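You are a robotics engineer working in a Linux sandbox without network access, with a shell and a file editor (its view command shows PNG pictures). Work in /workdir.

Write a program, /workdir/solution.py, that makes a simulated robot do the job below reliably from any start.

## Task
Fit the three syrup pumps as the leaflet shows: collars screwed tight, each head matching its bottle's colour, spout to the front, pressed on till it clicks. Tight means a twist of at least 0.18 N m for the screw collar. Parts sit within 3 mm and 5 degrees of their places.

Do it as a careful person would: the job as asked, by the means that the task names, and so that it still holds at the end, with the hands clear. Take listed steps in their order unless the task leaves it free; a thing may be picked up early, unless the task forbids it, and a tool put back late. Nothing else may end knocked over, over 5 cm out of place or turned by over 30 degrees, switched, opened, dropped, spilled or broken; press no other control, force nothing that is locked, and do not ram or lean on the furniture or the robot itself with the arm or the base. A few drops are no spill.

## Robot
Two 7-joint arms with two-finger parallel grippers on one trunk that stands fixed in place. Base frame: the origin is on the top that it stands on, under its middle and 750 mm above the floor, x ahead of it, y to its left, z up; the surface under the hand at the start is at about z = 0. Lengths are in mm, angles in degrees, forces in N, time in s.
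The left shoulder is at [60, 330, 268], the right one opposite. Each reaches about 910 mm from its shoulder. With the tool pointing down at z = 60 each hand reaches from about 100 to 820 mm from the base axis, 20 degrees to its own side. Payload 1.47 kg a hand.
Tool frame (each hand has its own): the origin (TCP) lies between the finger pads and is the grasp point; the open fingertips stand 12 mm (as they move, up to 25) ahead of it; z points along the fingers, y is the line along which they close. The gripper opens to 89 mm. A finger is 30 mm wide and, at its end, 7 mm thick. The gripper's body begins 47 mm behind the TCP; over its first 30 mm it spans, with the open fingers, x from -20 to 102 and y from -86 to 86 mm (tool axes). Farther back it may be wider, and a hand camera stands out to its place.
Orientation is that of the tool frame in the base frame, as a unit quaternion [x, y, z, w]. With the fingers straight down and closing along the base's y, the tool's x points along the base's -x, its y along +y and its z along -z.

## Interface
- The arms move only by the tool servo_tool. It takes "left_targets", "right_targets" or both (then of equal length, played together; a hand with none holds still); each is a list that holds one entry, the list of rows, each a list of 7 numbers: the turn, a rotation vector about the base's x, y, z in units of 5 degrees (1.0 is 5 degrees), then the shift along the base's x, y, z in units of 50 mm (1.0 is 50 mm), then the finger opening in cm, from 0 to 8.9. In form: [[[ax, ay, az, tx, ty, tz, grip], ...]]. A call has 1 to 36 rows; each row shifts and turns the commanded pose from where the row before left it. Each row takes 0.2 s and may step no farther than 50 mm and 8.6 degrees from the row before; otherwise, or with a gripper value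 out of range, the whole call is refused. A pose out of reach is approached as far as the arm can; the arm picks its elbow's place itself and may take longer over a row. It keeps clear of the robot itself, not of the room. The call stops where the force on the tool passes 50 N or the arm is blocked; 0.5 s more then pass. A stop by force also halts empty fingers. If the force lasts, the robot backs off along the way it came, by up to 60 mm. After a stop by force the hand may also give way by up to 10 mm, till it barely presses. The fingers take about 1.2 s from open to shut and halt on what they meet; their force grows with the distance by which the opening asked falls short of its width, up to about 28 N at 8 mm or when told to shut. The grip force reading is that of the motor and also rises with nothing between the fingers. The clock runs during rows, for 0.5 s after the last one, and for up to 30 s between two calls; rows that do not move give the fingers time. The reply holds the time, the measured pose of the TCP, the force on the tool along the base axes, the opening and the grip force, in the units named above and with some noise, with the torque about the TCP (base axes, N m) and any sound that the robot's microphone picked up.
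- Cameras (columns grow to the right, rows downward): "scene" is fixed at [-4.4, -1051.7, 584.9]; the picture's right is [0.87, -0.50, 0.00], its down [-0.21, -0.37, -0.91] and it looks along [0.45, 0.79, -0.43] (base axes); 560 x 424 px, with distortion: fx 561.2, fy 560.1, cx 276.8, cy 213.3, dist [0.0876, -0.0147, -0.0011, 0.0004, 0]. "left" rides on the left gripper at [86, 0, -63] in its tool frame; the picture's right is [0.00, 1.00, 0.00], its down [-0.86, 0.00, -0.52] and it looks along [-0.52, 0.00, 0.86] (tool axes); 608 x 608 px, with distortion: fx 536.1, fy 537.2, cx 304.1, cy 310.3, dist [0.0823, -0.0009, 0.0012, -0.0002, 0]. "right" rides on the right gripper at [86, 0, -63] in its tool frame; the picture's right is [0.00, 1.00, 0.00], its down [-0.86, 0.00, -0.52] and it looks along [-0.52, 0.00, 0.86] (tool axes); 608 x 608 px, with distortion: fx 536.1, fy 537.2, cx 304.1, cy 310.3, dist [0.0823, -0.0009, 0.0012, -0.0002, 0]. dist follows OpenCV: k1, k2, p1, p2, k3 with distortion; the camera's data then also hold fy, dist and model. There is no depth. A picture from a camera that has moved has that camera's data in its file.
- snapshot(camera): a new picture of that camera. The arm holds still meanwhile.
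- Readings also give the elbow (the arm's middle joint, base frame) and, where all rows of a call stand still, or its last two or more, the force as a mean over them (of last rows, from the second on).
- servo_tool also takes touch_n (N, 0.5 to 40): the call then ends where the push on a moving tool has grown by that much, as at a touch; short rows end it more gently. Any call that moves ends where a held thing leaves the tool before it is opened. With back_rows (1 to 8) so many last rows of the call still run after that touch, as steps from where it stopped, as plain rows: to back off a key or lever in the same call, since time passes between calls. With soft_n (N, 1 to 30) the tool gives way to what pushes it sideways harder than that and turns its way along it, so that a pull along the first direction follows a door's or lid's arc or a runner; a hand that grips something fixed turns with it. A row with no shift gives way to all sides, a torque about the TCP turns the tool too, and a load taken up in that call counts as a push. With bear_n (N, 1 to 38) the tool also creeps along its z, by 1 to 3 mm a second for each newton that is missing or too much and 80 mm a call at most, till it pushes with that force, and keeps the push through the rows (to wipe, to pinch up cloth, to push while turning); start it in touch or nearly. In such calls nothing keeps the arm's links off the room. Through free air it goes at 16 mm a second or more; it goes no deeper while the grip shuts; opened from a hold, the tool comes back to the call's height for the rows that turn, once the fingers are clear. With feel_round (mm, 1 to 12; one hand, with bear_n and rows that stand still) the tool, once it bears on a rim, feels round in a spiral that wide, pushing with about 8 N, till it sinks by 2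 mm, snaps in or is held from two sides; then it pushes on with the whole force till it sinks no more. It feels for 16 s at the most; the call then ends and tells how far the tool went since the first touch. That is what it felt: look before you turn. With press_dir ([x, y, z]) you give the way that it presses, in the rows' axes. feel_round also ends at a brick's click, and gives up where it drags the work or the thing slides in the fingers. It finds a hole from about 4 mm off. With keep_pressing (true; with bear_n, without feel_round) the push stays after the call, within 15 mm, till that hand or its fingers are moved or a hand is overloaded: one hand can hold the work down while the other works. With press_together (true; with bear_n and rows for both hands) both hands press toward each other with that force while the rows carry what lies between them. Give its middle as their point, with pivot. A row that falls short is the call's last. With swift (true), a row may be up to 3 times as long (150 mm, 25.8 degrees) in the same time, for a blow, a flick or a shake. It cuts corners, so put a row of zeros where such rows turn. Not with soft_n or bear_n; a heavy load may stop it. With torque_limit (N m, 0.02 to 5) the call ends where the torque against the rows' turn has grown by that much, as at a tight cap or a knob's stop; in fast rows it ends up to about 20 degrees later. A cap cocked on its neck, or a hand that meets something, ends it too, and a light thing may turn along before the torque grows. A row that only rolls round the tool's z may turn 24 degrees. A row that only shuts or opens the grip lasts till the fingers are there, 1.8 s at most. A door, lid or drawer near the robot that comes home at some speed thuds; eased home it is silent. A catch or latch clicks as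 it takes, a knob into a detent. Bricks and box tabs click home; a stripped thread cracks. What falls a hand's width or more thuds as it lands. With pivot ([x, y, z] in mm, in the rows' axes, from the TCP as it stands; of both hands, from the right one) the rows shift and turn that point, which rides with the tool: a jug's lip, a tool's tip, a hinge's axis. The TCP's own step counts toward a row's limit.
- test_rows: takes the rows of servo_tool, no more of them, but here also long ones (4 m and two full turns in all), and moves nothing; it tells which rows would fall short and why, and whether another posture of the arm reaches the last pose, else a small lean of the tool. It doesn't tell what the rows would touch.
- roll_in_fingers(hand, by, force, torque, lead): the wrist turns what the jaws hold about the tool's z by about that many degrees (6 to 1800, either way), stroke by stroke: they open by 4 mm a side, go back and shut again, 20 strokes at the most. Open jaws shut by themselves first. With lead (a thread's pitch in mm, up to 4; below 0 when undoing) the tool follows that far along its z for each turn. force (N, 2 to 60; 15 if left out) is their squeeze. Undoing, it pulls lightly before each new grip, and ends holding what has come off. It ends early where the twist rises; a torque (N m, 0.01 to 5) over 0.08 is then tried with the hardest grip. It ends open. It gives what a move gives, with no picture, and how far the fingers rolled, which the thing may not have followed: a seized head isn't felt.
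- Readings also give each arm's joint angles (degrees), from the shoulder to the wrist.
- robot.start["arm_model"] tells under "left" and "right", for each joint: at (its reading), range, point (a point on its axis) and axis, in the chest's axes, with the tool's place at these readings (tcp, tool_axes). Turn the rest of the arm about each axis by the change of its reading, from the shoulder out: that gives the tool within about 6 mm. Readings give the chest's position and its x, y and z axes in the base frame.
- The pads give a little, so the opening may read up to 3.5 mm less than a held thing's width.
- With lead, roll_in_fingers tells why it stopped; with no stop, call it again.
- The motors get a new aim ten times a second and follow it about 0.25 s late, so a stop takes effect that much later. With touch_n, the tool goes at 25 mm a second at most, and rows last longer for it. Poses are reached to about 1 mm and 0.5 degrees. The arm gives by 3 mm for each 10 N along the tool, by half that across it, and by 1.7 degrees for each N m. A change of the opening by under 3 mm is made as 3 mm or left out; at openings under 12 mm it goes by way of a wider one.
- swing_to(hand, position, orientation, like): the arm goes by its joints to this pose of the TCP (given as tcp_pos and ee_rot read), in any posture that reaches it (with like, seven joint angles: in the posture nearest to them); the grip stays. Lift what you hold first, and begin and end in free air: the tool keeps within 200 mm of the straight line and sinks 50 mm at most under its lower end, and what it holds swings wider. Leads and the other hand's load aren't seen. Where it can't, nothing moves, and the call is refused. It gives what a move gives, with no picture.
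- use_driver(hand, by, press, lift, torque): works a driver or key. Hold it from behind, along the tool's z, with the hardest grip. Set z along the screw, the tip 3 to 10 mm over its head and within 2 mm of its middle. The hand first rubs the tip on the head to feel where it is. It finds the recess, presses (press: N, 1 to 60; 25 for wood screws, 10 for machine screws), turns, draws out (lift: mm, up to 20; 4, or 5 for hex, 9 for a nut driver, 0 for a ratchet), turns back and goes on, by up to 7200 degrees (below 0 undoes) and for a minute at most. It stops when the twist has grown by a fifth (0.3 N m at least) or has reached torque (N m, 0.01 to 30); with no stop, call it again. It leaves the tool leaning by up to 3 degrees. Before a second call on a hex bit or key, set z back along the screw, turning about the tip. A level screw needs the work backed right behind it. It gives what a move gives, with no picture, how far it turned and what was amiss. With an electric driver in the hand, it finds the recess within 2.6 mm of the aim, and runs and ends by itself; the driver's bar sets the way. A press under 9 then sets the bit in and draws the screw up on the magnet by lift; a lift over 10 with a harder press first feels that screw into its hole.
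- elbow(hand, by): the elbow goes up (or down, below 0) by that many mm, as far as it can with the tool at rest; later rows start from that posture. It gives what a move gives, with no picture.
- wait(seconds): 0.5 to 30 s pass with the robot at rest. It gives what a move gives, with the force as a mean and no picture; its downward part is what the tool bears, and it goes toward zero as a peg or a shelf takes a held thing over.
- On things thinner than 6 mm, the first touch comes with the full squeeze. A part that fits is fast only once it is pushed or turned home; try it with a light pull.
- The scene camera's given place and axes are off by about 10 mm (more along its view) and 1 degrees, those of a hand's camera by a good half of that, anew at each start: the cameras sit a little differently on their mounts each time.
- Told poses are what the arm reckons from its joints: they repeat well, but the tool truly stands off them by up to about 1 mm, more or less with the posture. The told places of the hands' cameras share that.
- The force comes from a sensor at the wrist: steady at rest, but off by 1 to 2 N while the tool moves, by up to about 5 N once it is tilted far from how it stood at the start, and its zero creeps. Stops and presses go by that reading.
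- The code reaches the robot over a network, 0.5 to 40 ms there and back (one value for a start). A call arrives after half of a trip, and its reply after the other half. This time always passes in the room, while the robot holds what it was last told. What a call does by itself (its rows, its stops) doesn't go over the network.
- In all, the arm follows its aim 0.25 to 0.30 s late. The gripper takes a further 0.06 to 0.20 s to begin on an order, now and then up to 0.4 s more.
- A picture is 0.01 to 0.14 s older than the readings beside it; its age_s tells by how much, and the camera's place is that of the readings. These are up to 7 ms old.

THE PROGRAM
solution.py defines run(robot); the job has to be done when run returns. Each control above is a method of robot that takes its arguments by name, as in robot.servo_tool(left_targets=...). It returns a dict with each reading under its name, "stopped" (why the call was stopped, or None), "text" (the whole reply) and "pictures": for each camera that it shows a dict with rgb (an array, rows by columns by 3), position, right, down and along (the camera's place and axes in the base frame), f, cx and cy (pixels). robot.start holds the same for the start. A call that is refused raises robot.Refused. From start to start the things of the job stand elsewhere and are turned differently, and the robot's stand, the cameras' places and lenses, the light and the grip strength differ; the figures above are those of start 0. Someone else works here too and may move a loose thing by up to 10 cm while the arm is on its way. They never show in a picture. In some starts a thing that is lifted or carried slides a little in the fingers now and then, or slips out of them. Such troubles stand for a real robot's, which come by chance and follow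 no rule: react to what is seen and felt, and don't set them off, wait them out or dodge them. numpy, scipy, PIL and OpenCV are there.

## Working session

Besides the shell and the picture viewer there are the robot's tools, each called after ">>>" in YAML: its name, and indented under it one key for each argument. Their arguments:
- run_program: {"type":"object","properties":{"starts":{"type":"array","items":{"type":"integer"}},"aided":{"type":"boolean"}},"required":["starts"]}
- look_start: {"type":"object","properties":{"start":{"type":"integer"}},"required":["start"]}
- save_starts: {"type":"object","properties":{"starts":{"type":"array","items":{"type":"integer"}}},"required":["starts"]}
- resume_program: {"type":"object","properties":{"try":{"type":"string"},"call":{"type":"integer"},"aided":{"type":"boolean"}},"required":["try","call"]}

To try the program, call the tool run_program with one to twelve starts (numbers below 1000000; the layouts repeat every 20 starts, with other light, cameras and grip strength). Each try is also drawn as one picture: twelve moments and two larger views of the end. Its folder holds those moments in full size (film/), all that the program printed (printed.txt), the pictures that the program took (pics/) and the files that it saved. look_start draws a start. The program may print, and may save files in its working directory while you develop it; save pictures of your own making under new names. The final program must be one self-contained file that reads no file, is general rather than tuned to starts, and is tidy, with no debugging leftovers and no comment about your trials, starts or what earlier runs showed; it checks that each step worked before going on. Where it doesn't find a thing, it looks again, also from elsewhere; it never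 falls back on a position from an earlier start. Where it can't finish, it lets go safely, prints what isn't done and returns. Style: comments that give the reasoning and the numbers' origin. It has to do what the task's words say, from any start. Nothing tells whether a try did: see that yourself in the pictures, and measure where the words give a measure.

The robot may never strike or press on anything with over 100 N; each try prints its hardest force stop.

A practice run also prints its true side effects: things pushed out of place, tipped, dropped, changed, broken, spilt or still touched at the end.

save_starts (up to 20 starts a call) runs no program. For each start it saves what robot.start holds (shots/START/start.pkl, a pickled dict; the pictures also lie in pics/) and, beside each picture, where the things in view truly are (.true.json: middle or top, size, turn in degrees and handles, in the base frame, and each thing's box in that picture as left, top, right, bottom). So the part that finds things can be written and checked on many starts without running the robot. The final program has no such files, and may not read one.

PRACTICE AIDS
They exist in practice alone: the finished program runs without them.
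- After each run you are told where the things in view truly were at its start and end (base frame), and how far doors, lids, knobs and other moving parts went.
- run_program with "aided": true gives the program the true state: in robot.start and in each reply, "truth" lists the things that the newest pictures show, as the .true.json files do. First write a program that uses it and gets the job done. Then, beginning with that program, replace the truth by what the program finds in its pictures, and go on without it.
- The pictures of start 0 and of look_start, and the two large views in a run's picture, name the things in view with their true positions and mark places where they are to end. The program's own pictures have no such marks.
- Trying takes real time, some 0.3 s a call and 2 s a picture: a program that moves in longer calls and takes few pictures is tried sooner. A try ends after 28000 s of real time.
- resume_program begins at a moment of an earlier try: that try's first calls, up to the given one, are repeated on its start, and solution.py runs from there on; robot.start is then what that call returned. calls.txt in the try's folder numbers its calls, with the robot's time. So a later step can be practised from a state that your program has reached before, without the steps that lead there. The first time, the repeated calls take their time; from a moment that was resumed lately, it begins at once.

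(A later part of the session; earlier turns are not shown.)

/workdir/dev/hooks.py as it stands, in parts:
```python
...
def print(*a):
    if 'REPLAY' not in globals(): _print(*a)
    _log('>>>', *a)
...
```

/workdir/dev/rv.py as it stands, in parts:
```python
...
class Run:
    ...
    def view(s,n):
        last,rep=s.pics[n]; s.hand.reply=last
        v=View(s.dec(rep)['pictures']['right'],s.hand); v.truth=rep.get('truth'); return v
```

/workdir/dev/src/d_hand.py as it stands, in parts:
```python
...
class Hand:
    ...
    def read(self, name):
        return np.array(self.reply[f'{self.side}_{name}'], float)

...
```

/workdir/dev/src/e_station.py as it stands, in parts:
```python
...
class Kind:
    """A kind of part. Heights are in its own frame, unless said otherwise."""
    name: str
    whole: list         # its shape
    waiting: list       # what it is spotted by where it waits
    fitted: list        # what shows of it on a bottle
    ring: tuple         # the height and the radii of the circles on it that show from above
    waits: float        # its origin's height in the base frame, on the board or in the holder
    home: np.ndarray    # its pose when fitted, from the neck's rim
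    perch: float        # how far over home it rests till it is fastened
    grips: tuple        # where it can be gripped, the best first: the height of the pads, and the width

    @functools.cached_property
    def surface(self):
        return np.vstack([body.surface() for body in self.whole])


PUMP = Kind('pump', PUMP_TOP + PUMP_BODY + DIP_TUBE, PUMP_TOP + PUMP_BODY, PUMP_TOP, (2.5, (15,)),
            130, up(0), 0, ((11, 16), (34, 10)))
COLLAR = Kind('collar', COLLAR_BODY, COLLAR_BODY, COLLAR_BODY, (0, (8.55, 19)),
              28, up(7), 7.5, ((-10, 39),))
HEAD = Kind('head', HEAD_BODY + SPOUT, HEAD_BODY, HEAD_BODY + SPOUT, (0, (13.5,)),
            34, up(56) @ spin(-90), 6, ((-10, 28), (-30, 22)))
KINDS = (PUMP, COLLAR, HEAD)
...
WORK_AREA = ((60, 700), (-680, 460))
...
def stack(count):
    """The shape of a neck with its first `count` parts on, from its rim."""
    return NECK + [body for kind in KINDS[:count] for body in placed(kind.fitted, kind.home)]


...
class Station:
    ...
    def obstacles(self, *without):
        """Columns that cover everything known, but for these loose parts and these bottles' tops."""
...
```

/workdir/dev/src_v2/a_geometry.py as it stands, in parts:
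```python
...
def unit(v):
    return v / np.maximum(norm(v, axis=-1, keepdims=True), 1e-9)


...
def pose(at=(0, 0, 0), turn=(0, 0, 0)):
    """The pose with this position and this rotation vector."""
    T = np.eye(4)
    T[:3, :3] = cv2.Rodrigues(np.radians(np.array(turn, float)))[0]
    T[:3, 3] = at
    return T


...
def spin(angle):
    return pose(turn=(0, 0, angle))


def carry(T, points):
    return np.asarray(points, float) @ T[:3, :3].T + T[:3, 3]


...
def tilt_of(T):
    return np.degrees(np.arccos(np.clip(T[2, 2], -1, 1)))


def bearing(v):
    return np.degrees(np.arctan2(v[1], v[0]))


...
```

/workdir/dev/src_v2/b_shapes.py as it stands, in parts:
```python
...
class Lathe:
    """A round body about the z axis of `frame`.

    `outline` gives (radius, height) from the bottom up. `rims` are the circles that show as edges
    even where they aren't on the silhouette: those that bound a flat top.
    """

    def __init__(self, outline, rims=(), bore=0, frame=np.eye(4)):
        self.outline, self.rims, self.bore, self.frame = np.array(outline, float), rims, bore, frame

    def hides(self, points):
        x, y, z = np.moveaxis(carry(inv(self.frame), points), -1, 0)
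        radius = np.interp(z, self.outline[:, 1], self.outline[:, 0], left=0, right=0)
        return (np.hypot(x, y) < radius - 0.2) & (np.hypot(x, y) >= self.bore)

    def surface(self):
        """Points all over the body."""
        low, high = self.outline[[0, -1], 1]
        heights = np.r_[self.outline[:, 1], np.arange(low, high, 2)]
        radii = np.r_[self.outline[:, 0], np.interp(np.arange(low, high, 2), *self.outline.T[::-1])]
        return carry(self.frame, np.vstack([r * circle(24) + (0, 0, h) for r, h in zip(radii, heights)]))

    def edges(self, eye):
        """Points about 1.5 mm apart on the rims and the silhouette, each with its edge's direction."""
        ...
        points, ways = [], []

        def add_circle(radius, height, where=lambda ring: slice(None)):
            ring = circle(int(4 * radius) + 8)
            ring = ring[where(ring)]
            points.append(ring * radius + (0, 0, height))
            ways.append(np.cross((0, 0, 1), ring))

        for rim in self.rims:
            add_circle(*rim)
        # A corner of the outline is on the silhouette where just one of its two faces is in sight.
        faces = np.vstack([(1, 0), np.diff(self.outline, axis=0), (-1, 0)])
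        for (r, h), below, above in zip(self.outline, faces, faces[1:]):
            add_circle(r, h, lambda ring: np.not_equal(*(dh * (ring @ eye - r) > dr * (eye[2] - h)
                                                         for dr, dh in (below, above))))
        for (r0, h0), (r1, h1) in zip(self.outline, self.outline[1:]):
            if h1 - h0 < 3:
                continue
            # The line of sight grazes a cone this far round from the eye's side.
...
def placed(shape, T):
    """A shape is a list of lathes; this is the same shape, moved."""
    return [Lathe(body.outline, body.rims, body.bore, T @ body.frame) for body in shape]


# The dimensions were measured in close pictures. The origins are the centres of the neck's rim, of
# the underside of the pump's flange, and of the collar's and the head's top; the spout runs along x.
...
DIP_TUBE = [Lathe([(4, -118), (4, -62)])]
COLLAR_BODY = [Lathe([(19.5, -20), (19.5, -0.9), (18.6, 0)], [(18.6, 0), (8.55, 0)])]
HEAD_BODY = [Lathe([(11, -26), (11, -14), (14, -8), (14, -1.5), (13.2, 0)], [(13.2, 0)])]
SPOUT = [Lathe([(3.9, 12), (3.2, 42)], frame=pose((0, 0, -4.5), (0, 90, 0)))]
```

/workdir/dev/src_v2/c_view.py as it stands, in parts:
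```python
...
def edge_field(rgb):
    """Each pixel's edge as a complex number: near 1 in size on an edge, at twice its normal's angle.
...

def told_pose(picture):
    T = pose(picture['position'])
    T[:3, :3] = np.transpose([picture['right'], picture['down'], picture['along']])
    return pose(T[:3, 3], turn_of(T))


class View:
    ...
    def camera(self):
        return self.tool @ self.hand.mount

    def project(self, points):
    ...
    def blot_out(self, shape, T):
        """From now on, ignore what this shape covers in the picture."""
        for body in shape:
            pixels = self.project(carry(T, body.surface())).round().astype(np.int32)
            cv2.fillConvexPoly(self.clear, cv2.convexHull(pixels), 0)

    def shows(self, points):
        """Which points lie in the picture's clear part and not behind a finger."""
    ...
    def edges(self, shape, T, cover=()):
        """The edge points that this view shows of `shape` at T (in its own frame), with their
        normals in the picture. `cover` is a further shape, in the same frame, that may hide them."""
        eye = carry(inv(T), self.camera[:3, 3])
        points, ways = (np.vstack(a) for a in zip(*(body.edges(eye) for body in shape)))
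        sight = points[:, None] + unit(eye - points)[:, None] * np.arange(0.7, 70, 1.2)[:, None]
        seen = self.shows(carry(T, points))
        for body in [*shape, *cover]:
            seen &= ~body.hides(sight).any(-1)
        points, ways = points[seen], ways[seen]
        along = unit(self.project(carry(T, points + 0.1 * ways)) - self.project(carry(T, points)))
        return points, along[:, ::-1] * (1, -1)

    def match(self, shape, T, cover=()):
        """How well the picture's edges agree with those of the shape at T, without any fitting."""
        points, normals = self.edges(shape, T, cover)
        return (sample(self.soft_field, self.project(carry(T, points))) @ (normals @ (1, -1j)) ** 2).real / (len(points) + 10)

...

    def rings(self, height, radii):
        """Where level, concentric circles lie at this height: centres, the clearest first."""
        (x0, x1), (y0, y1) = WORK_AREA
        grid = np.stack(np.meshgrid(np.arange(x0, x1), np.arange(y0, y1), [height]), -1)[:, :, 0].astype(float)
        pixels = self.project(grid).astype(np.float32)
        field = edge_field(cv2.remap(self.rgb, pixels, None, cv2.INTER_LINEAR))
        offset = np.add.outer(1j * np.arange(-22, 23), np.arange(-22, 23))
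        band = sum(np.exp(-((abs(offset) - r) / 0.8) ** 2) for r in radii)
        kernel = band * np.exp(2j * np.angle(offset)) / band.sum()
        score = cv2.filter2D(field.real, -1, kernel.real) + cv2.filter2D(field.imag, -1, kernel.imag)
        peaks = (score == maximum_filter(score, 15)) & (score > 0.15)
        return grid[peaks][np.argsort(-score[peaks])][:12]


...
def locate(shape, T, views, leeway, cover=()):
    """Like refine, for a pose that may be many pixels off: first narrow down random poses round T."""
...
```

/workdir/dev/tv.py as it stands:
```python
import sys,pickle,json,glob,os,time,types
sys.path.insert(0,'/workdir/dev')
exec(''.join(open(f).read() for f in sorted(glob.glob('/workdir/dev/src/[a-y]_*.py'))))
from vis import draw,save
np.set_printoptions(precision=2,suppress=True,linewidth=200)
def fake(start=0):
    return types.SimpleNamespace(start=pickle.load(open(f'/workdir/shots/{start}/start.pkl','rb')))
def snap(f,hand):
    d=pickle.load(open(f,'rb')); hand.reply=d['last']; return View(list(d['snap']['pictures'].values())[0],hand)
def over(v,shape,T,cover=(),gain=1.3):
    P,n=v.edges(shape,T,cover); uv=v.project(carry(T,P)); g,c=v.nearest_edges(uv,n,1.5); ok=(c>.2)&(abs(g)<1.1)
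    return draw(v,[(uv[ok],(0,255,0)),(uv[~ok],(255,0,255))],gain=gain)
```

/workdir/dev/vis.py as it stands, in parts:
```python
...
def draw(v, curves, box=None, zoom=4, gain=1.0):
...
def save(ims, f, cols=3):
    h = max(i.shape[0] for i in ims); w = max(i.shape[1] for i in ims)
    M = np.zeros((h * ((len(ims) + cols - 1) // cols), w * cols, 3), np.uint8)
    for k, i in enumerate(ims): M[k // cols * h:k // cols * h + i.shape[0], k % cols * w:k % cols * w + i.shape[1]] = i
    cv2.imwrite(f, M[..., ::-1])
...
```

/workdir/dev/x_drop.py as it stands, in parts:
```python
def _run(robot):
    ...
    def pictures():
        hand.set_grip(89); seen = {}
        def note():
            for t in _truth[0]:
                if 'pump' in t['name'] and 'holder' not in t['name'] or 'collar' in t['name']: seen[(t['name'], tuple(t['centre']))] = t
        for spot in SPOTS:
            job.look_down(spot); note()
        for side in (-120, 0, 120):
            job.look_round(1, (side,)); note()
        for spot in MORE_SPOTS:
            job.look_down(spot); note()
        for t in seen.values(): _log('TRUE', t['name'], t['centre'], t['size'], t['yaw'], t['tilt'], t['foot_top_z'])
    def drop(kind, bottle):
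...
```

>>> resume_program:
  try: "017_start15"
  call: 174
  aided: true

```text
start 15: the program ran to its end; ended at 398 s after 33 calls; force stops 0; side effects: pump collar1 is still touched; picture: runs/018_start15/film.png
truly, at the start (base frame, mm): syrup rack middle [438.0, -6.0, 74.0], turned -41.0 degrees; syrup pump middle [247.0, 183.0, 92.0], turned -91.0 degrees; syrup pump middle [317.0, 181.0, 92.0], turned -91.0 degrees; syrup pump middle [387.0, 180.0, 92.0], turned -91.0 degrees; screw collar middle [219.0, 34.0, 18.0], turned -91.0 degrees; pump head middle [289.0, -290.0, 21.0], turned -4.0 degrees; screw collar middle [217.0, -46.0, 18.0], turned -91.0 degrees; pump head middle [222.0, -283.0, 21.0], turned -143.0 degrees; screw collar middle [221.0, -190.0, 18.0], turned 18.0 degrees; pump head middle [401.0, -315.0, 21.0], turned 15.0 degrees; pump holder middle [317.0, 181.0, 36.0], turned -91.0 degrees; short blue board middle [292.0, -48.0, 4.0], turned -91.0 degrees; leaflet middle [576.0, -388.0, 133.0], turned -92.0 degrees
truly, at the end (base frame, mm): syrup rack middle [439.0, -8.0, 74.0], turned -39.0 degrees; syrup pump middle [513.0, -67.0, 101.0], turned -96.0 degrees; syrup pump middle [439.0, -8.0, 103.0], turned -111.0 degrees; syrup pump middle [366.0, 52.0, 105.0], turned -40.0 degrees; screw collar middle [219.0, 34.0, 18.0], turned -91.0 degrees; pump head middle [289.0, -290.0, 21.0], turned -4.0 degrees; screw collar middle [367.0, 52.0, 149.0], turned -52.0 degrees; pump head middle [223.0, -283.0, 21.0], turned -143.0 degrees; screw collar middle [221.0, -190.0, 18.0], turned 18.0 degrees; pump head middle [402.0, -315.0, 21.0], turned 15.0 degrees; pump holder middle [318.0, 181.0, 36.0],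 turned -91.0 degrees; short blue board middle [292.0, -48.0, 4.0], turned -91.0 degrees
.6, 166.4] [0.14, 0.52, 6.78] [-0.02, -0.04, -0.01] 37.6 None stopped in row 3 (right hand): it sank and bears again, or is held from two sides; the commanded pose is now the measured one []
--- 90 3 350.3 [365.1, 56.0, 170.0] [2.21, -1.69, -20.65] [0.34, 0.05, -0.04] 37.6 None  
down 351.7 [367.4, 62.4, 174.0] [0.1, 0.1, -0.3] [-0.01, 0.02, 0.0] 37.6 None stopped in row 2 (right hand): the force on the tool changed by as much as was asked; the commanded pose now lies on the row's line, as far along as t 
feel 361.6 [364.0, 63.1, 166.4] [-1.0, 0.01, 7.13] [-0.01, -0.02, 0.0] 37.6 None stopped in row 3 (right hand): it sank and bears again, or is held from two sides; the commanded pose is now the measured one []
--- 180 1.5 363.7 [364.9, 56.6, 173.8] [0.18, -0.22, -20.26] [0.49, 0.12, -0.04] 37.6 None  
down 365.1 [363.2, 61.2, 169.2] [-1.6, -1.8, -4.9] [-0.03, 0.04, 0.01] 37.6 None stopped in row 2 (right hand): the force on the tool changed by as much as was asked; the commanded pose now lies on the row's line, as far along as t 
--- 180 3 367.2 [362.9, 53.8, 174.2] [3.31, -1.66, -22.45] [0.52, 0.02, 0.02] 37.6 None  
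down 368.6 [361.7, 58.7, 169.7] [-0.9, -0.9, -3.0] [-0.06, 0.01, 0.01] 37.6 None stopped in row 2 (right hand): the force on the tool changed by as much as was asked; the commanded pose now lies on the row's line, as far along as t 
--- 270 1.5 370.7 [364.6, 53.9, 176.4] [1.73, -1.11, -21.66] [0.42, 0.01, -0.06] 37.6 None  
down 372.1 [362.9, 59.0, 171.0] [-0.7, 3.6, -10.3] [-0.15, 0.04, 0.0] 37.6 None stopped in row 2 (right hand): the force on the tool changed by as much as was asked; the commanded pose now lies on the row's line, as far along as t 
feel 387.4 [372.9, 56.7, 168.3] [-1.14, 0.24, 7.37] [-0.03, 0.34, -0.02] 37.6 None  []
--- 270 3 389.7 [365.9, 49.3, 174.7] [0.08, 0.21, -0.46] [-0.02, 0.0, 0.01] 37.6 None  
down 390.7 [366.4, 50.0, 174.1] [0.0, 0.3, 0.1] [-0.03, -0.02, -0.01] 37.6 None stopped in row 1 (right hand): the force on the tool changed by as much as was asked; the commanded pose now lies on the row's line, as far along as t 
feel 397.6 [367.9, 51.6, 167.0] [-0.86, -0.06, 6.75] [-0.06, 0.01, -0.01] 37.6 None stopped in row 3 (right hand): it sank and bears again, or is held from two sides; the commanded pose is now the measured one []
[('syrup rack', [439.0, -8.0, 74.0], -39.0), ('screw collar', [219.0, 34.0, 18.0], -91.0), ('screw collar', [367.0, 52.0, 149.0], -52.0), ('screw collar', [221.0, -190.0, 18.0], 18.0)]
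```

```bash
cd /workdir/dev; cut -c1-170 ../runs/018_start15/printed.txt | head -14
```

```text
down 285.7 [369.5, 56.4, 166.5] [0.2, 0.7, 0.6] [-0.11, 0.0, -0.01] 38.4 None stopped in row 3 (right hand): the force on the tool changed by as much as was asked; the co
feel 302.8 [365.9, 53.5, 165.7] [-0.26, 1.06, 7.49] [0.07, -0.15, -0.01] 38.1 None  []
--- 0 1.5 305.1 [367.5, 57.4, 176.1] [-0.65, -0.65, -3.87] [-0.03, 0.02, -0.01] 38.1 None  
down 306.1 [367.1, 57.1, 172.5] [-0.3, 0.1, 0.3] [-0.05, 0.02, 0.0] 38.1 None stopped in row 1 (right hand): the force on the tool changed by as much as was asked; the co
feel 316.3 [363.7, 58.0, 166.1] [-1.2, 0.15, 7.16] [0.0, 0.07, -0.01] 37.6 None stopped in row 3 (right hand): it sank and bears again, or is held from two sides; the com
--- 0 3 319.1 [370.0, 57.4, 180.5] [-0.27, 0.4, -3.37] [-0.05, 0.01, 0.01] 37.6 None  
down 320.5 [369.5, 58.6, 173.6] [-0.8, 1.1, 0.1] [0.02, 0.04, 0.0] 37.6 None stopped in row 2 (right hand): the force on the tool changed by as much as was asked; the com
feel 337.8 [364.0, 58.7, 170.7] [-2.08, 1.99, 7.51] [0.0, -0.15, 0.01] 37.6 None  []
--- 90 1.5 340.7 [366.2, 54.9, 181.6] [0.19, 0.21, -0.31] [-0.03, 0.01, 0.01] 37.6 None  
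down 342.1 [366.7, 55.5, 172.7] [0.0, 0.2, 0.2] [-0.04, -0.02, 0.0] 37.6 None stopped in row 2 (right hand): the force on the tool changed by as much as was asked; the co
feel 348.2 [365.3, 58.6, 166.4] [0.14, 0.52, 6.78] [-0.02, -0.04, -0.01] 37.6 None stopped in row 3 (right hand): it sank and bears again, or is held from two sides; the 
--- 90 3 350.3 [365.1, 56.0, 170.0] [2.21, -1.69, -20.65] [0.34, 0.05, -0.04] 37.6 None  
down 351.7 [367.4, 62.4, 174.0] [0.1, 0.1, -0.3] [-0.01, 0.02, 0.0] 37.6 None stopped in row 2 (right hand): the force on the tool changed by as much as was asked; the co
feel 361.6 [364.0, 63.1, 166.4] [-1.0, 0.01, 7.13] [-0.01, -0.02, 0.0] 37.6 None stopped in row 3 (right hand): it sank and bears again, or is held from two sides; the co
```

```bash
cd /workdir/dev; cat > dd.py <<'E'
exec(open('/workdir/dev/rv.py').read())
STARTS=(20,23,25,26,27,30,33,34,35,37,38,39)
def last_round(s):
    R=Run(f'016_start{s}'); n=len(R.pics)-1; vs=[R.view(i) for i in range(n-12,n+1)]
    seen={}
    for v in vs:
        for t in v.truth: seen[(t['name'],tuple(np.round(np.array(t['centre'])/6)))]=t
    return R,vs,list(seen.values())
E
cat > t16.py <<'E'
exec(open('/workdir/dev/dd.py').read())
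ims=[]
for s in STARTS:
    R,vs,ts=last_round(s)
    for t in ts:
        if t['name'] in('syrup pump','screw collar','pump head') and (t['tilt']>5 or t['foot_top_z'][0]<6):
            c=np.array(t['centre'],float)
            ok=[v for v in vs if v.shows(c[None]).all()]
            print(len(ims),s,t['name'],t['centre'],t['yaw'],t['tilt'],t['foot_top_z'],'views',len(ok))
            if not ok: continue
            v=min(ok,key=lambda v:norm(v.camera[:2,3]-c[:2])); p=v.project(c); h=50 if t['name']!='syrup pump' else 110
            im=draw(v,[],box=np.r_[p-h,p+h],zoom=110/h,gain=1.3); cv2.putText(im,f'{len(ims)} s{s} t{t["tilt"]}',(3,14),0,.5,(255,255,255),1); ims.append(im)
save(ims,'m.png',8)
E
python3 t16.py
```

```text
0 20 pump head [137.0, -110.0, 9.0] -27.0 80 [-13.0, 31.0] views 5
1 20 pump head [123.0, -172.0, 9.0] -99.0 80 [-13.0, 31.0] views 4
2 20 pump head [163.0, -411.0, 21.0] 115.0 180 [8.0, 34.0] views 5
3 23 screw collar [213.0, 108.0, 18.0] 132.0 180 [8.0, 28.0] views 5
4 23 pump head [262.0, -25.0, 17.0] 146.0 80 [-5.0, 39.0] views 7
5 23 pump head [362.0, -206.0, 33.0] -76.0 80 [-1.0, 67.0] views 9
6 25 syrup pump [622.0, 135.0, 11.0] 57.0 84 [-14.0, 36.0] views 2
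7 25 screw collar [-113.0, 353.0, 19.0] 128.0 87 [-9.0, 47.0] views 0
7 25 pump head [385.0, -369.0, 17.0] 141.0 80 [-5.0, 39.0] views 4
8 25 pump head [256.0, -237.0, 21.0] 3.0 180 [8.0, 34.0] views 7
9 25 screw collar [688.0, -1333.0, 20.0] 115.0 90 [-7.0, 46.0] views 0
9 25 pump head [321.0, -348.0, 21.0] 60.0 180 [8.0, 34.0] views 6
10 26 pump head [388.0, -227.0, 17.0] 6.0 80 [-5.0, 39.0] views 7
11 26 pump head [286.0, -92.0, 17.0] 11.0 80 [-5.0, 39.0] views 10
12 27 pump head [369.0, -353.0, 17.0] 41.0 80 [-5.0, 39.0] views 7
13 27 pump head [615.0, -182.0, 9.0] -76.0 80 [-13.0, 31.0] views 3
14 27 screw collar [299.0, -152.0, 28.0] -45.0 90 [6.0, 49.0] views 10
15 27 pump head [460.0, -206.0, 13.0] -94.0 0 [0.0, 26.0] views 8
16 33 screw collar [260.0, 19.0, 18.0] 133.0 180 [8.0, 28.0] views 7
17 33 pump head [86.0, -172.0, 13.0] 172.0 180 [0.0, 26.0] views 4
18 33 pump head [362.0, -302.0, 17.0] -118.0 80 [-5.0, 39.0] views 9
19 34 pump head [244.0, -377.0, 17.0] -115.0 80 [-5.0, 39.0] views 5
20 34 pump head [416.0, -150.0, 103.0] -7.0 127 [67.0, 139.0] views 7
21 34 pump head [479.0, 165.0, -678.0] -155.0 180 [-691.0, -665.0] views 12
22 35 pump head [317.0, -102.0, 21.0] -83.0 180 [8.0, 34.0] views 8
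23 35 screw collar [216.0, -48.0, 28.0] -28.0 90 [1.0, 54.0] views 6
24 35 pump head [462.0, -105.0, 13.0] -138.0 0 [0.0, 26.0] views 8
25 35 pump head [265.0, -346.0, 14.0] 96.0 77 [-13.0, 41.0] views 7
26 37 screw collar [176.0, -663.0, -731.0] -76.0 90 [-755.0, -707.0] views 11
27 37 pump head [536.0, -168.0, 14.0] -109.0 139 [-12.0, 41.0] views 6
28 37 pump head [361.0, -413.0, 14.0] 77.0 77 [-13.0, 41.0] views 4
29 37 screw collar [248.0, -200.0, 28.0] 0.0 90 [4.0, 52.0] views 6
30 37 pump head [322.0, -206.0, 21.0] -176.0 180 [8.0, 34.0] views 7
31 38 syrup pump [364.0, -156.0, 103.0] -95.0 24 [24.0, 183.0] views 8
32 38 screw collar [147.0, -138.0, 16.0] 96.0 159 [-1.0, 33.0] views 5
33 38 pump head [188.0, -260.0, 21.0] -117.0 180 [8.0, 34.0] views 5
34 38 pump head [403.0, -411.0, 17.0] 11.0 80 [-5.0, 39.0] views 5
35 39 pump head [520.0, -166.0, 13.0] 112.0 0 [0.0, 26.0] views 7
```

View /workdir/dev/m.png

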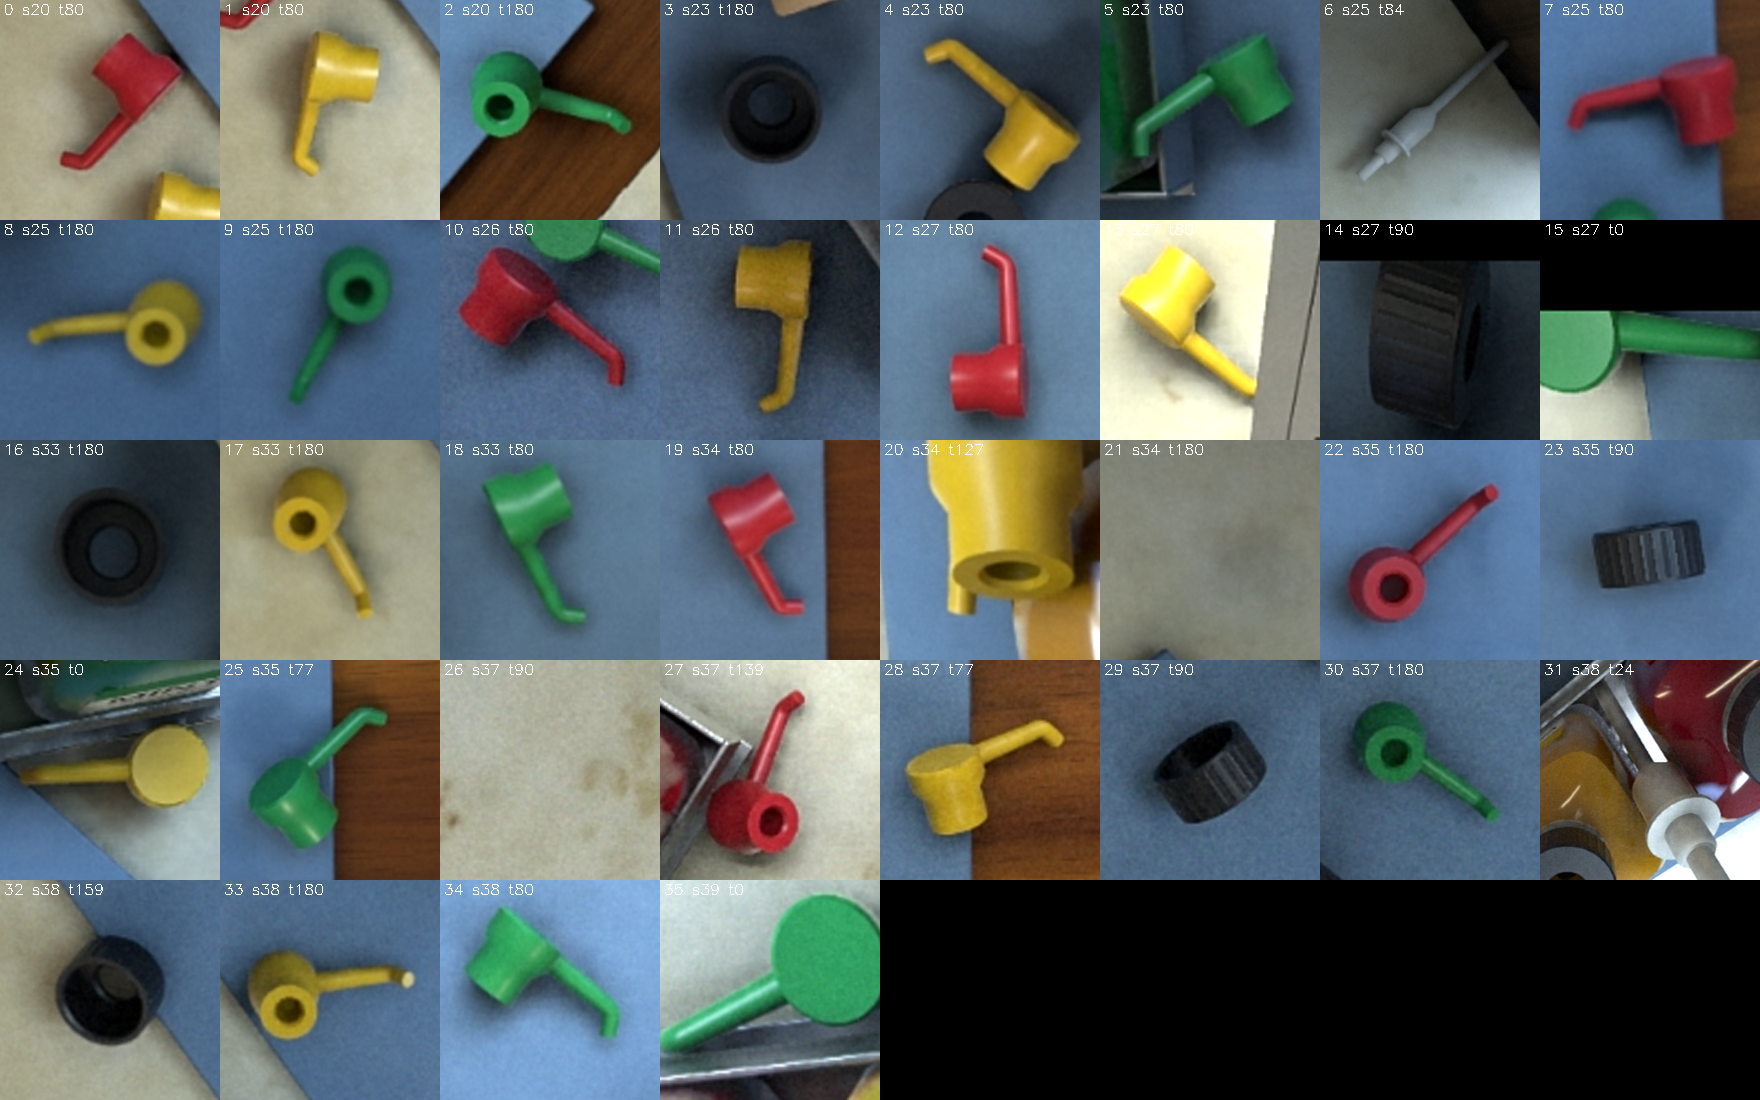

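```bash
cd /workdir/dev; cp -r src src_v3; python3 - <<'E'
import re
p='src/b_shapes.py'; s=open(p).read()
s=s.replace("""    even where they aren't on the silhouette: those that bound a flat top.""","""    even where they aren't on the silhouette: those that bound a flat top or underside.""")
s=s.replace("""        for rim in self.rims:
            add_circle(*rim)
""","""        for radius, height in self.rims:
            if (eye[2] < height) == (height == self.outline[0, 1]):
                add_circle(radius, height)
""")
s=s.replace("""# The dimensions were""",'''def edges_from(eye, shape, cover=()):
    """The shape's edge points in sight of the eye, and their directions. `cover` is a further shape that
    may hide them."""
    points, ways = (np.vstack(a) for a in zip(*(body.edges(eye) for body in shape)))
    sight = points[:, None] + unit(eye - points)[:, None] * np.arange(0.7, 70, 1.2)[:, None]
    seen = ~np.any([body.hides(sight).any(-1) for body in [*shape, *cover]], axis=0)
    return points[seen], ways[seen]


# The dimensions were''')
s=s.replace("[(18.6, 0), (8.55, 0)])]","[(18.6, 0), (8.55, 0), (19.5, -20), (16.5, -20)])]")
s=s.replace("[(13.2, 0)])]","[(13.2, 0), (11, -26), (5.3, -26)])]")
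s=s.replace("""SPOUT = [Lathe([(3.9, 12), (3.2, 42)], frame=pose((0, 0, -4.5), (0, 90, 0)))]""",
"""SPOUT = [Lathe([(3.9, 12), (3.2, 42)], frame=pose((0, 0, -4.5), (0, 90, 0)))]
SPOUT_TIP = [Lathe([(3.1, 0), (3, 10)], frame=pose((44, 0, -5), (0, 145, 0)))]""")
open(p,'w').write(s)
p='src/c_view.py'; s=open(p).read()
s=s.replace('''        """The edge points that this view shows of `shape` at T (in its own frame), with their
        normals in the picture. `cover` is a further shape, in the same frame, that may hide them."""
        eye = carry(inv(T), self.camera[:3, 3])
        points, ways = (np.vstack(a) for a in zip(*(body.edges(eye) for body in shape)))
        sight = points[:, None] + unit(eye - points)[:, None] * np.arange(0.7, 70, 1.2)[:, None]
        seen = self.shows(carry(T, points))
        for body in [*shape, *cover]:
            seen &= ~body.hides(sight).any(-1)
        points''','''        """The edge points that this view shows of `shape` at T (in its own frame), with their
        normals in the picture."""
        points, ways = edges_from(carry(inv(T), self.camera[:3, 3]), shape, cover)
        seen = self.shows(carry(T, points))
        points''')
open(p,'w').write(s)
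E
cat > t17.py <<'E'
exec(open('/workdir/dev/dd.py').read())
ims=[]
for s,c in ((20,(137,-110,9)),(20,(123,-172,9)),(27,(369,-353,17)),(33,(362,-302,17)),(26,(286,-92,17)),(23,(262,-25,17))):
    R,vs,ts=last_round(s); c=np.array(c,float)
    ok=sorted([v for v in vs if v.shows(c[None]).all()],key=lambda v:norm(v.camera[:2,3]-c[:2]))[:5]
    cands=[pose(c)@spin(a)@pose(turn=(sg*80,0,0))@spin(-sg*13)@pose((-19,0,13)) for a in range(0,360,5) for sg in(1,-1)]
    T=max(cands,key=lambda T:ok[0].match(HEAD.whole,T))
    for k in range(2): T,sup=locate(HEAD.whole,T,ok,(3,3,3,5,5,5))
    print(s,sup,T[2],carry(T,(19,0,-13)),carry(T,HEAD.surface)[:,2].min(),carry(T,SPOUT_TIP[0].surface())[:,2].min())
    ims.append(over(ok[0],HEAD.whole+SPOUT_TIP,T))
save(ims,'m.png',3)
E
python3 t17.py
```

```text
20 0.8097713097713097 [-0.2  -0.96  0.18 14.65] [ 135.78 -108.76    8.54] -0.8559786685899606 -0.46953478702280016
20 0.7995255041518387 [-0.21  0.96  0.18 14.13] [ 122.6  -172.23    7.71] -1.3937843131583243 -1.7848010645917451
27 0.8414096916299559 [-0.19  0.97  0.17 23.31] [ 369.14 -351.93   17.55] 8.179006646601527 8.787126367962943
33 0.6961165048543689 [-0.2   0.96  0.2  23.14] [ 362.71 -302.09   16.88] 7.26431178062804 7.9638110917541205
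26 0.8045197740112995 [-0.17 -0.97  0.15 21.94] [285.63 -91.8   16.8 ] 6.946118903464145 8.724080289341813
23 0.8863636363636364 [-0.16  0.97  0.17 23.31] [261.68 -24.55  18.  ] 8.037486174649015 10.08277546312301
```

View /workdir/dev/m.png

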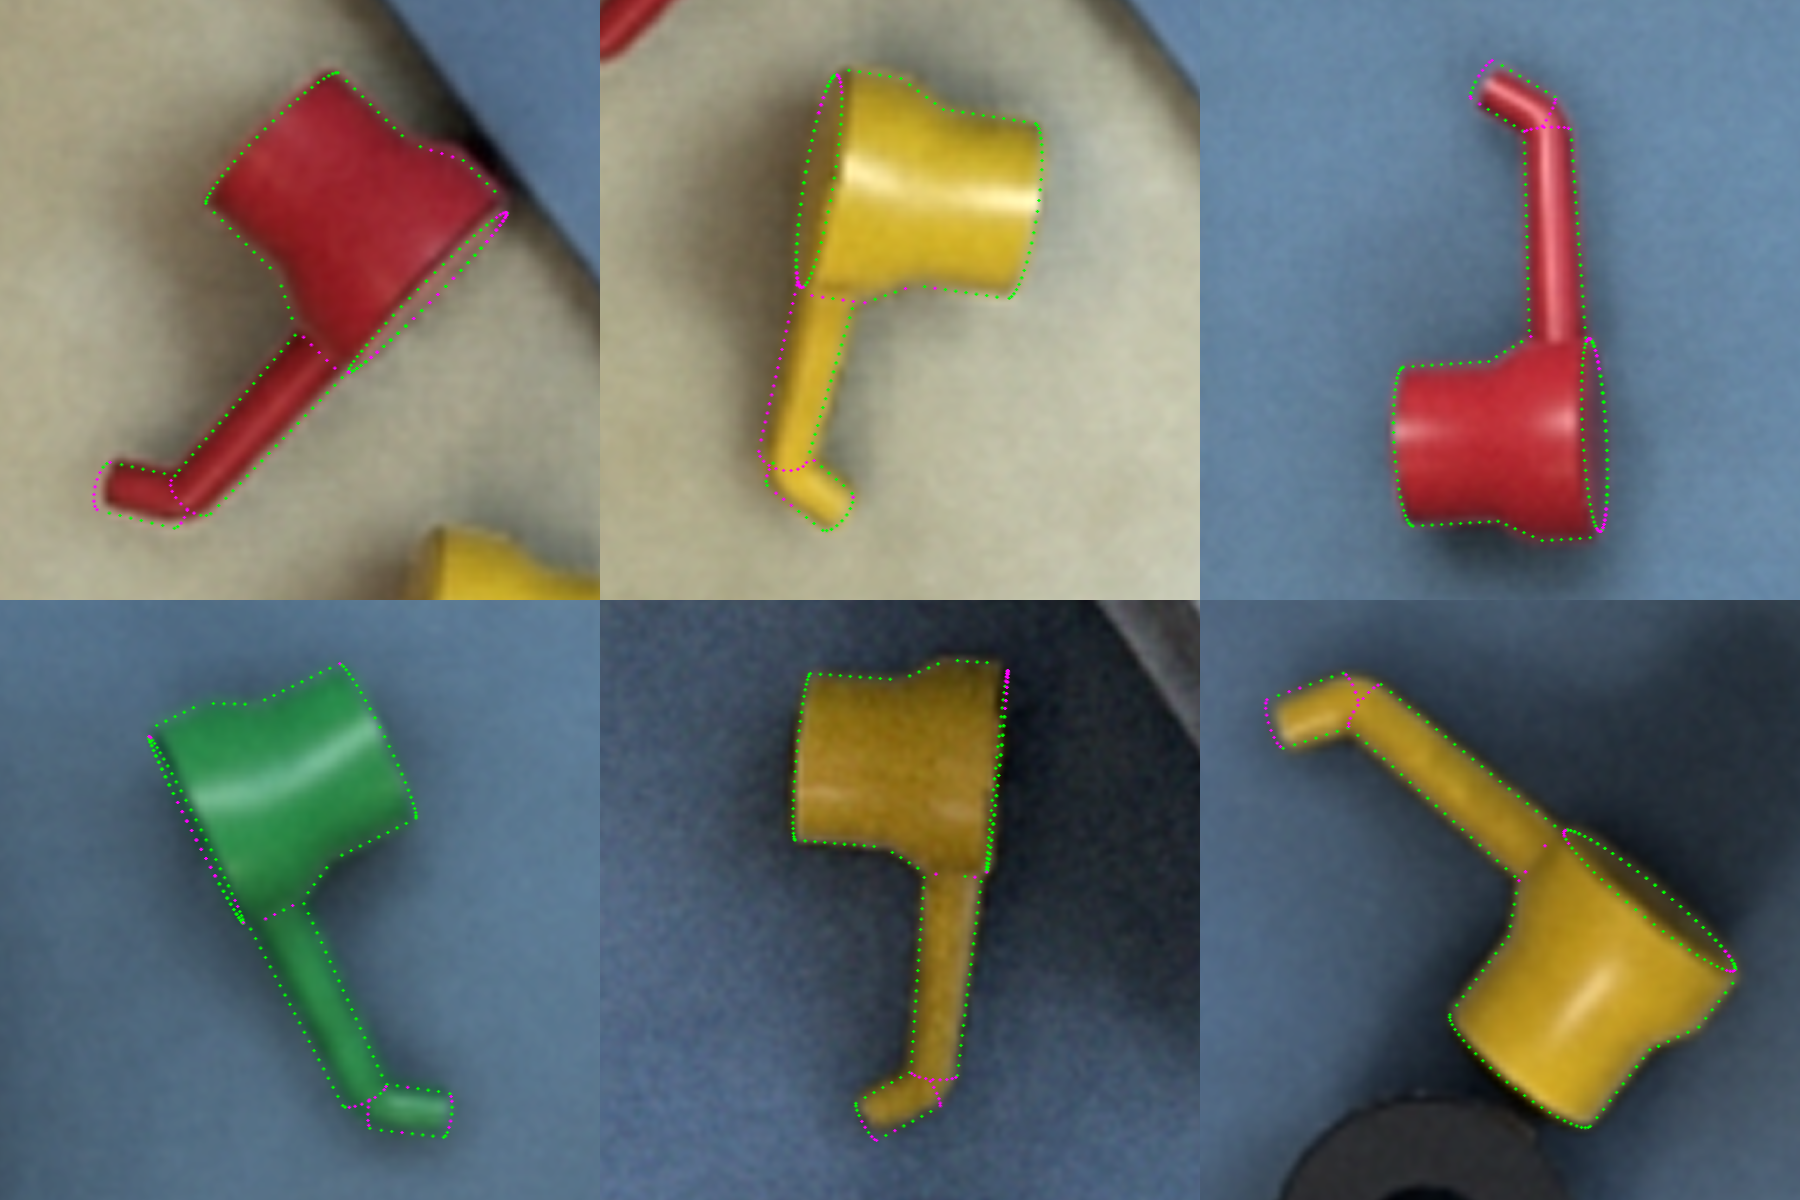

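```bash
cd /workdir/dev; python3 - <<'E'
p='src/b_shapes.py'; s=open(p).read()
s=s.replace("Lathe([(3.1, 0), (3, 10)]","Lathe([(3, 0), (2.9, 9)]")
open(p,'w').write(s)

p='src/c_view.py'; s=open(p).read()
s=s.replace('''    def rings(self, height, radii):
        """Where level, concentric circles lie at this height: centres, the clearest first."""
        (x0, x1), (y0, y1) = WORK_AREA
        grid = np.stack(np.meshgrid(np.arange(x0, x1), np.arange(y0, y1), [height]), -1)[:, :, 0].astype(float)
        pixels = self.project(grid).astype(np.float32)
        field = edge_field(cv2.remap(self.rgb, pixels, None, cv2.INTER_LINEAR))
''','''    def laid_flat(self, grid):
        """The picture's edges as seen from straight above, if all that it shows lay on this level grid."""
        return edge_field(cv2.remap(self.rgb, self.project(grid).astype(np.float32), None, cv2.INTER_LINEAR))

    def rings(self, height, radii):
        """Where level, concentric circles lie at this height: centres, the clearest first."""
        grid = level_grid(height, 1)
        field = self.laid_flat(grid)
''')
s=s.replace('''        peaks = (score == maximum_filter(score, 15)) & (score > 0.15)
        return grid[peaks][np.argsort(-score[peaks])][:12]
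''','''        return [grid[peak] for peak in peaks_of(score, 0.15)[:12]]


class Relief:
    """The edges of several views, laid flat on levels 4 mm apart and averaged. The views agree on an edge
    only on its true level, so a shape can be sought all over the table as if seen from straight above."""

    def __init__(self, views):
        grids = [level_grid(height, 2) for height in range(0, 52, 4)]
        self.grid, total, count = grids[0], 0, 0.7
        for view in views:
            shown = view.shows(grids[4])
            total = total + np.complex64([view.laid_flat(grid) * shown for grid in grids])
            count = count + shown
        self.levels = np.pad(gaussian_filter(total / np.float32(count), (0.4, 0.5, 0.5)), ((0, 0), (70, 70), (70, 70)))

    def seek(self, shape, T, turns):
        """Likely poses of a shape that lies as at T, but anywhere and turned by any of these angles."""
        points, ways = (a[::2] for a in edges_from(np.array([0, 0, 1e4]), placed(shape, T)))
        rows, cols = self.grid.shape[:2]
        best, turned = np.zeros((2, rows, cols), np.float32)
        for turn in turns:
            cells = np.rint(carry(spin(turn), points) / (2, 2, 4) + (70, 70, 0)).astype(int)
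            weights = np.complex64(-(carry(spin(turn), ways) @ (1, -1j, 0)) ** 2)
            score = sum(self.levels[z, y:y + rows, x:x + cols] * w for (x, y, z), w in zip(cells, weights)).real
            turned[score > best] = turn
            best = np.maximum(best, score)
        best /= abs(weights).sum()
        return [(best[peak], pose(self.grid[peak]) @ spin(turned[peak]) @ T) for peak in peaks_of(best, 0.05)[:5]]
''')
s=s.replace('''def told_pose(''','''def level_grid(height, step):
    (x0, x1), (y0, y1) = WORK_AREA
    return np.stack(np.meshgrid(np.arange(x0, x1, step), np.arange(y0, y1, step), [height]), -1)[:, :, 0].astype(float)


def peaks_of(score, least):
    """The indices of a map's local maxima, the highest first."""
    peaks = np.argwhere((score == maximum_filter(score, 15)) & (score > least))
    return sorted(map(tuple, peaks), key=lambda peak: -score[peak])


def told_pose(''')
open(p,'w').write(s)

p='src/e_station.py'; s=open(p).read()
s=s.replace('''
    @functools.cached_property
    def surface(self):
        return np.vstack([body.surface() for body in self.whole])
''','''    rests: tuple        # which way is up, for each way in which it can lie on a flat top

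    @functools.cached_property
    def surface(self):
        return np.vstack([body.surface() for body in self.whole])

    def resting(self, upward):
        """Its pose when it lies that way up at the origin, with its top, if that points aside, along x."""
        T = spin(180) @ pose(turn=(0, -np.degrees(np.arccos(unit(upward)[2])), 0)) @ spin(-bearing(upward))
        return up(-carry(T, self.surface)[:, 2].min()) @ T
''')
s=s.replace("130, up(0), 0, ((11, 16), (34, 10)))","130, up(0), 0, ((11, 16), (34, 10)), ((1, 0, 0.09),))")
s=s.replace("28, up(7), 7.5, ((-10, 39),))","28, up(7), 7.5, ((-10, 39),), ((0, 0, 1), (1, 0, 0), (0, 0, -1)))")
s=s.replace("HEAD = Kind('head', HEAD_BODY + SPOUT, ","HEAD = Kind('head', HEAD_BODY + SPOUT + SPOUT_TIP, ")
s=s.replace("((-10, 28), (-30, 22)))","((-10, 28), (-30, 22)),\n            ((0, 0, 1), (-0.2, 1, 0.18), (-0.2, -1, 0.18), (0, 0, -1)))")
open(p,'w').write(s)
E
cat > t18.py <<'E'
exec(open('/workdir/dev/dd.py').read())
NAME={'syrup pump':PUMP,'screw collar':COLLAR,'pump head':HEAD}
MID={PUMP:(0,0,-38),COLLAR:(0,0,-10),HEAD:(19,0,-13)}
for s in map(int,sys.argv[1:]):
    R,vs,ts=last_round(s); S=R.job.station; S.rack=R.racks[0]
    S.places[PUMP]=[np.array([float(x) for x in m.split()])[:2] for m in re.findall(r'pump None \[(.*?)\]',R.text)[:3]]
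    t0=time.time()
    for v in vs:
        for x,y,top,r in S.obstacles(): v.blot_out([Lathe([(r-3,20),(r-3,min(top,250))])],pose((x,y,0)))
    t1=time.time(); rel=Relief(vs); t2=time.time(); print('start',s,'blot',t1-t0,'relief',t2-t1)
    for t in ts:
        if t['name'] in NAME and t['centre'][2]<60: print('  TRUE',t['name'],t['centre'],t['tilt'])
    for kind in KINDS:
        t0=time.time(); C=[]
        for upward in kind.rests:
            for floor in (0,8):
                turns=[0] if kind is COLLAR and upward[2] else range(0,360,{PUMP:4,COLLAR:12,HEAD:8}[kind])
                C+=[(sc,T,floor) for sc,T in rel.seek(kind.whole,up(floor)@kind.resting(upward),turns)]
        print(' ',kind.name,'seek',round(time.time()-t0,1))
        shown=[]
        for sc,T,floor in sorted(C,key=lambda c:-c[0])[:14]:
            c=carry(T,MID[kind]); near=min([t for t in ts if t['name'] in NAME],key=lambda t:norm(c-t['centre']))
            d=norm(c-near['centre'])
            if sum(norm(c-o)<25 for o in shown)<2: print(f'     {sc:.2f} {c} tilt {tilt_of(T):.0f} floor {floor}', f"<- {near['name']} {near['tilt']} d {d:.0f}" if d<30 else '')
            shown.append(c)
E
export OMP_NUM_THREADS=1 OPENBLAS_NUM_THREADS=1; python3 t18.py 25 > /tmp/a.txt & python3 t18.py 37 > /tmp/b.txt; wait; cat /tmp/a.txt /tmp/b.txt
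```

```text
start 25 blot 1.0321271419525146 relief 5.33827805519104
  TRUE syrup pump [622.0, 135.0, 11.0] 84
  TRUE screw collar [-113.0, 353.0, 19.0] 87
  TRUE pump head [385.0, -369.0, 17.0] 80
  TRUE screw collar [225.0, -96.0, 18.0] 0
  TRUE pump head [256.0, -237.0, 21.0] 180
  TRUE screw collar [688.0, -1333.0, 20.0] 90
  TRUE pump head [321.0, -348.0, 21.0] 180
  pump seek 4.2
     0.25 [621.75 134.64  11.53] tilt 85 floor 0 <- syrup pump 84 d 1
     0.21 [225.75 194.64  11.53] tilt 85 floor 0 
     0.21 [360.15 200.    11.53] tilt 85 floor 0 
     0.20 [621.48 135.27  19.53] tilt 85 floor 8 <- syrup pump 84 d 9
     0.20 [ 482.68 -470.18   11.53] tilt 85 floor 0 
     0.20 [231.75 196.64  19.53] tilt 85 floor 8 
     0.20 [261.75 196.64  11.53] tilt 85 floor 0 
     0.19 [267.75 196.64  19.53] tilt 85 floor 8 
     0.19 [360.15 200.    19.53] tilt 85 floor 8 
     0.19 [404.25  53.36  19.53] tilt 85 floor 8 
  collar seek 0.9
     0.47 [226. -96.  18.] tilt 0 floor 8 <- screw collar 0 d 1
     0.42 [ 514.  -590.    27.5] tilt 90 floor 8 
     0.41 [ 514.  -590.    27.5] tilt 90 floor 8 
     0.41 [226. -96.  18.] tilt 180 floor 8 <- screw collar 0 d 1
     0.40 [ 516.  -632.    19.5] tilt 90 floor 0 
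     0.40 [ 516.  -628.    27.5] tilt 90 floor 8 
     0.38 [239.05 192.05  19.5 ] tilt 90 floor 0 
     0.36 [365.05 196.05  27.5 ] tilt 90 floor 8 
  head seek 5.1
     0.38 [ 385.18 -369.44   17.4 ] tilt 80 floor 8 <- pump head 80 d 1
     0.35 [ 256.01 -239.1    21.  ] tilt 180 floor 8 <- pump head 180 d 2
     0.29 [ 321.22 -349.08   21.  ] tilt 180 floor 8 <- pump head 180 d 1
     0.29 [ 383.18 -367.44    9.4 ] tilt 80 floor 0 <- pump head 80 d 8
     0.27 [372.96 219.5    9.4 ] tilt 80 floor 0 
     0.27 [ 466.83 -196.57    9.4 ] tilt 80 floor 0 
     0.27 [460.83  18.57   9.4 ] tilt 80 floor 0 
     0.27 [458.83 104.57   9.4 ] tilt 80 floor 0 
     0.26 [352.2 218.8   9.4] tilt 80 floor 0 
     0.26 [458.83  58.57   9.4 ] tilt 80 floor 0 
     0.26 [222.96 215.5    9.4 ] tilt 80 floor 0 
     0.26 [ 251.18 -233.44   17.4 ] tilt 80 floor 8 <- pump head 180 d 7
     0.26 [ 442.56 -210.14    9.4 ] tilt 80 floor 0 
     0.26 [332.96 217.5    9.4 ] tilt 80 floor 0 
start 37 blot 1.0333302021026611 relief 5.449352264404297
  TRUE screw collar [176.0, -663.0, -731.0] 90
  TRUE pump head [536.0, -168.0, 14.0] 139
  TRUE pump head [361.0, -413.0, 14.0] 77
  TRUE screw collar [248.0, -200.0, 28.0] 90
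  TRUE pump head [322.0, -206.0, 21.0] 180
  pump seek 4.6
     0.21 [ 487.32 -466.18   11.53] tilt 85 floor 0 
     0.19 [ 482.68 -530.18   11.53] tilt 85 floor 0 
     0.19 [ 480.68 -407.82   11.53] tilt 85 floor 0 
     0.19 [ 462.68 -322.18   11.53] tilt 85 floor 0 
     0.19 [ 486.04 -470.36   19.53] tilt 85 floor 8 
     0.18 [ 489.32 -422.18   11.53] tilt 85 floor 0 
     0.17 [ 431.43 -122.61   19.53] tilt 85 floor 8 
     0.17 [ 491.32 -332.18   19.53] tilt 85 floor 8 
  collar seek 1.0
     0.40 [ 516.  -586.    27.5] tilt 90 floor 8 
     0.39 [ 518.  -586.    27.5] tilt 90 floor 8 
     0.38 [ 516.  -618.    27.5] tilt 90 floor 8 
     0.37 [ 516.  -626.    27.5] tilt 90 floor 8 
     0.35 [231.05 184.05  19.5 ] tilt 90 floor 0 
     0.33 [418.95 186.05  27.5 ] tilt 90 floor 8 
     0.26 [ 248. -202.   10.] tilt 180 floor 0 <- screw collar 90 d 18
     0.26 [ 320. -186.   10.] tilt 180 floor 0 <- pump head 180 d 23
     0.23 [ 248. -200.   18.] tilt 180 floor 8 <- screw collar 90 d 10
     0.23 [ 354. -394.   10.] tilt 180 floor 0 <- pump head 77 d 21
  head seek 5.5
     0.36 [ 361.45 -415.26   17.4 ] tilt 80 floor 8 <- pump head 77 d 4
     0.31 [ 320.66 -206.99   21.  ] tilt 180 floor 8 <- pump head 180 d 2
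     0.29 [ 359.45 -413.26    9.4 ] tilt 80 floor 0 <- pump head 77 d 5
     0.27 [ 470.83 -173.43    9.4 ] tilt 80 floor 0 
     0.26 [ 470.83 -209.43    9.4 ] tilt 80 floor 0 
     0.26 [ 470.83 -276.57    9.4 ] tilt 80 floor 0 
     0.26 [ 470.83 -273.43    9.4 ] tilt 80 floor 0 
     0.26 [370.96 207.5    9.4 ] tilt 80 floor 0 
     0.26 [260.96 207.5    9.4 ] tilt 80 floor 0 
     0.25 [ 470.83 -301.43    9.4 ] tilt 80 floor 0 
     0.25 [470.83  32.57   9.4 ] tilt 80 floor 0 
     0.25 [ 317.37 -210.76   17.4 ] tilt 80 floor 8 <- pump head 180 d 8
     0.24 [336.96 207.5   17.4 ] tilt 80 floor 8 
```

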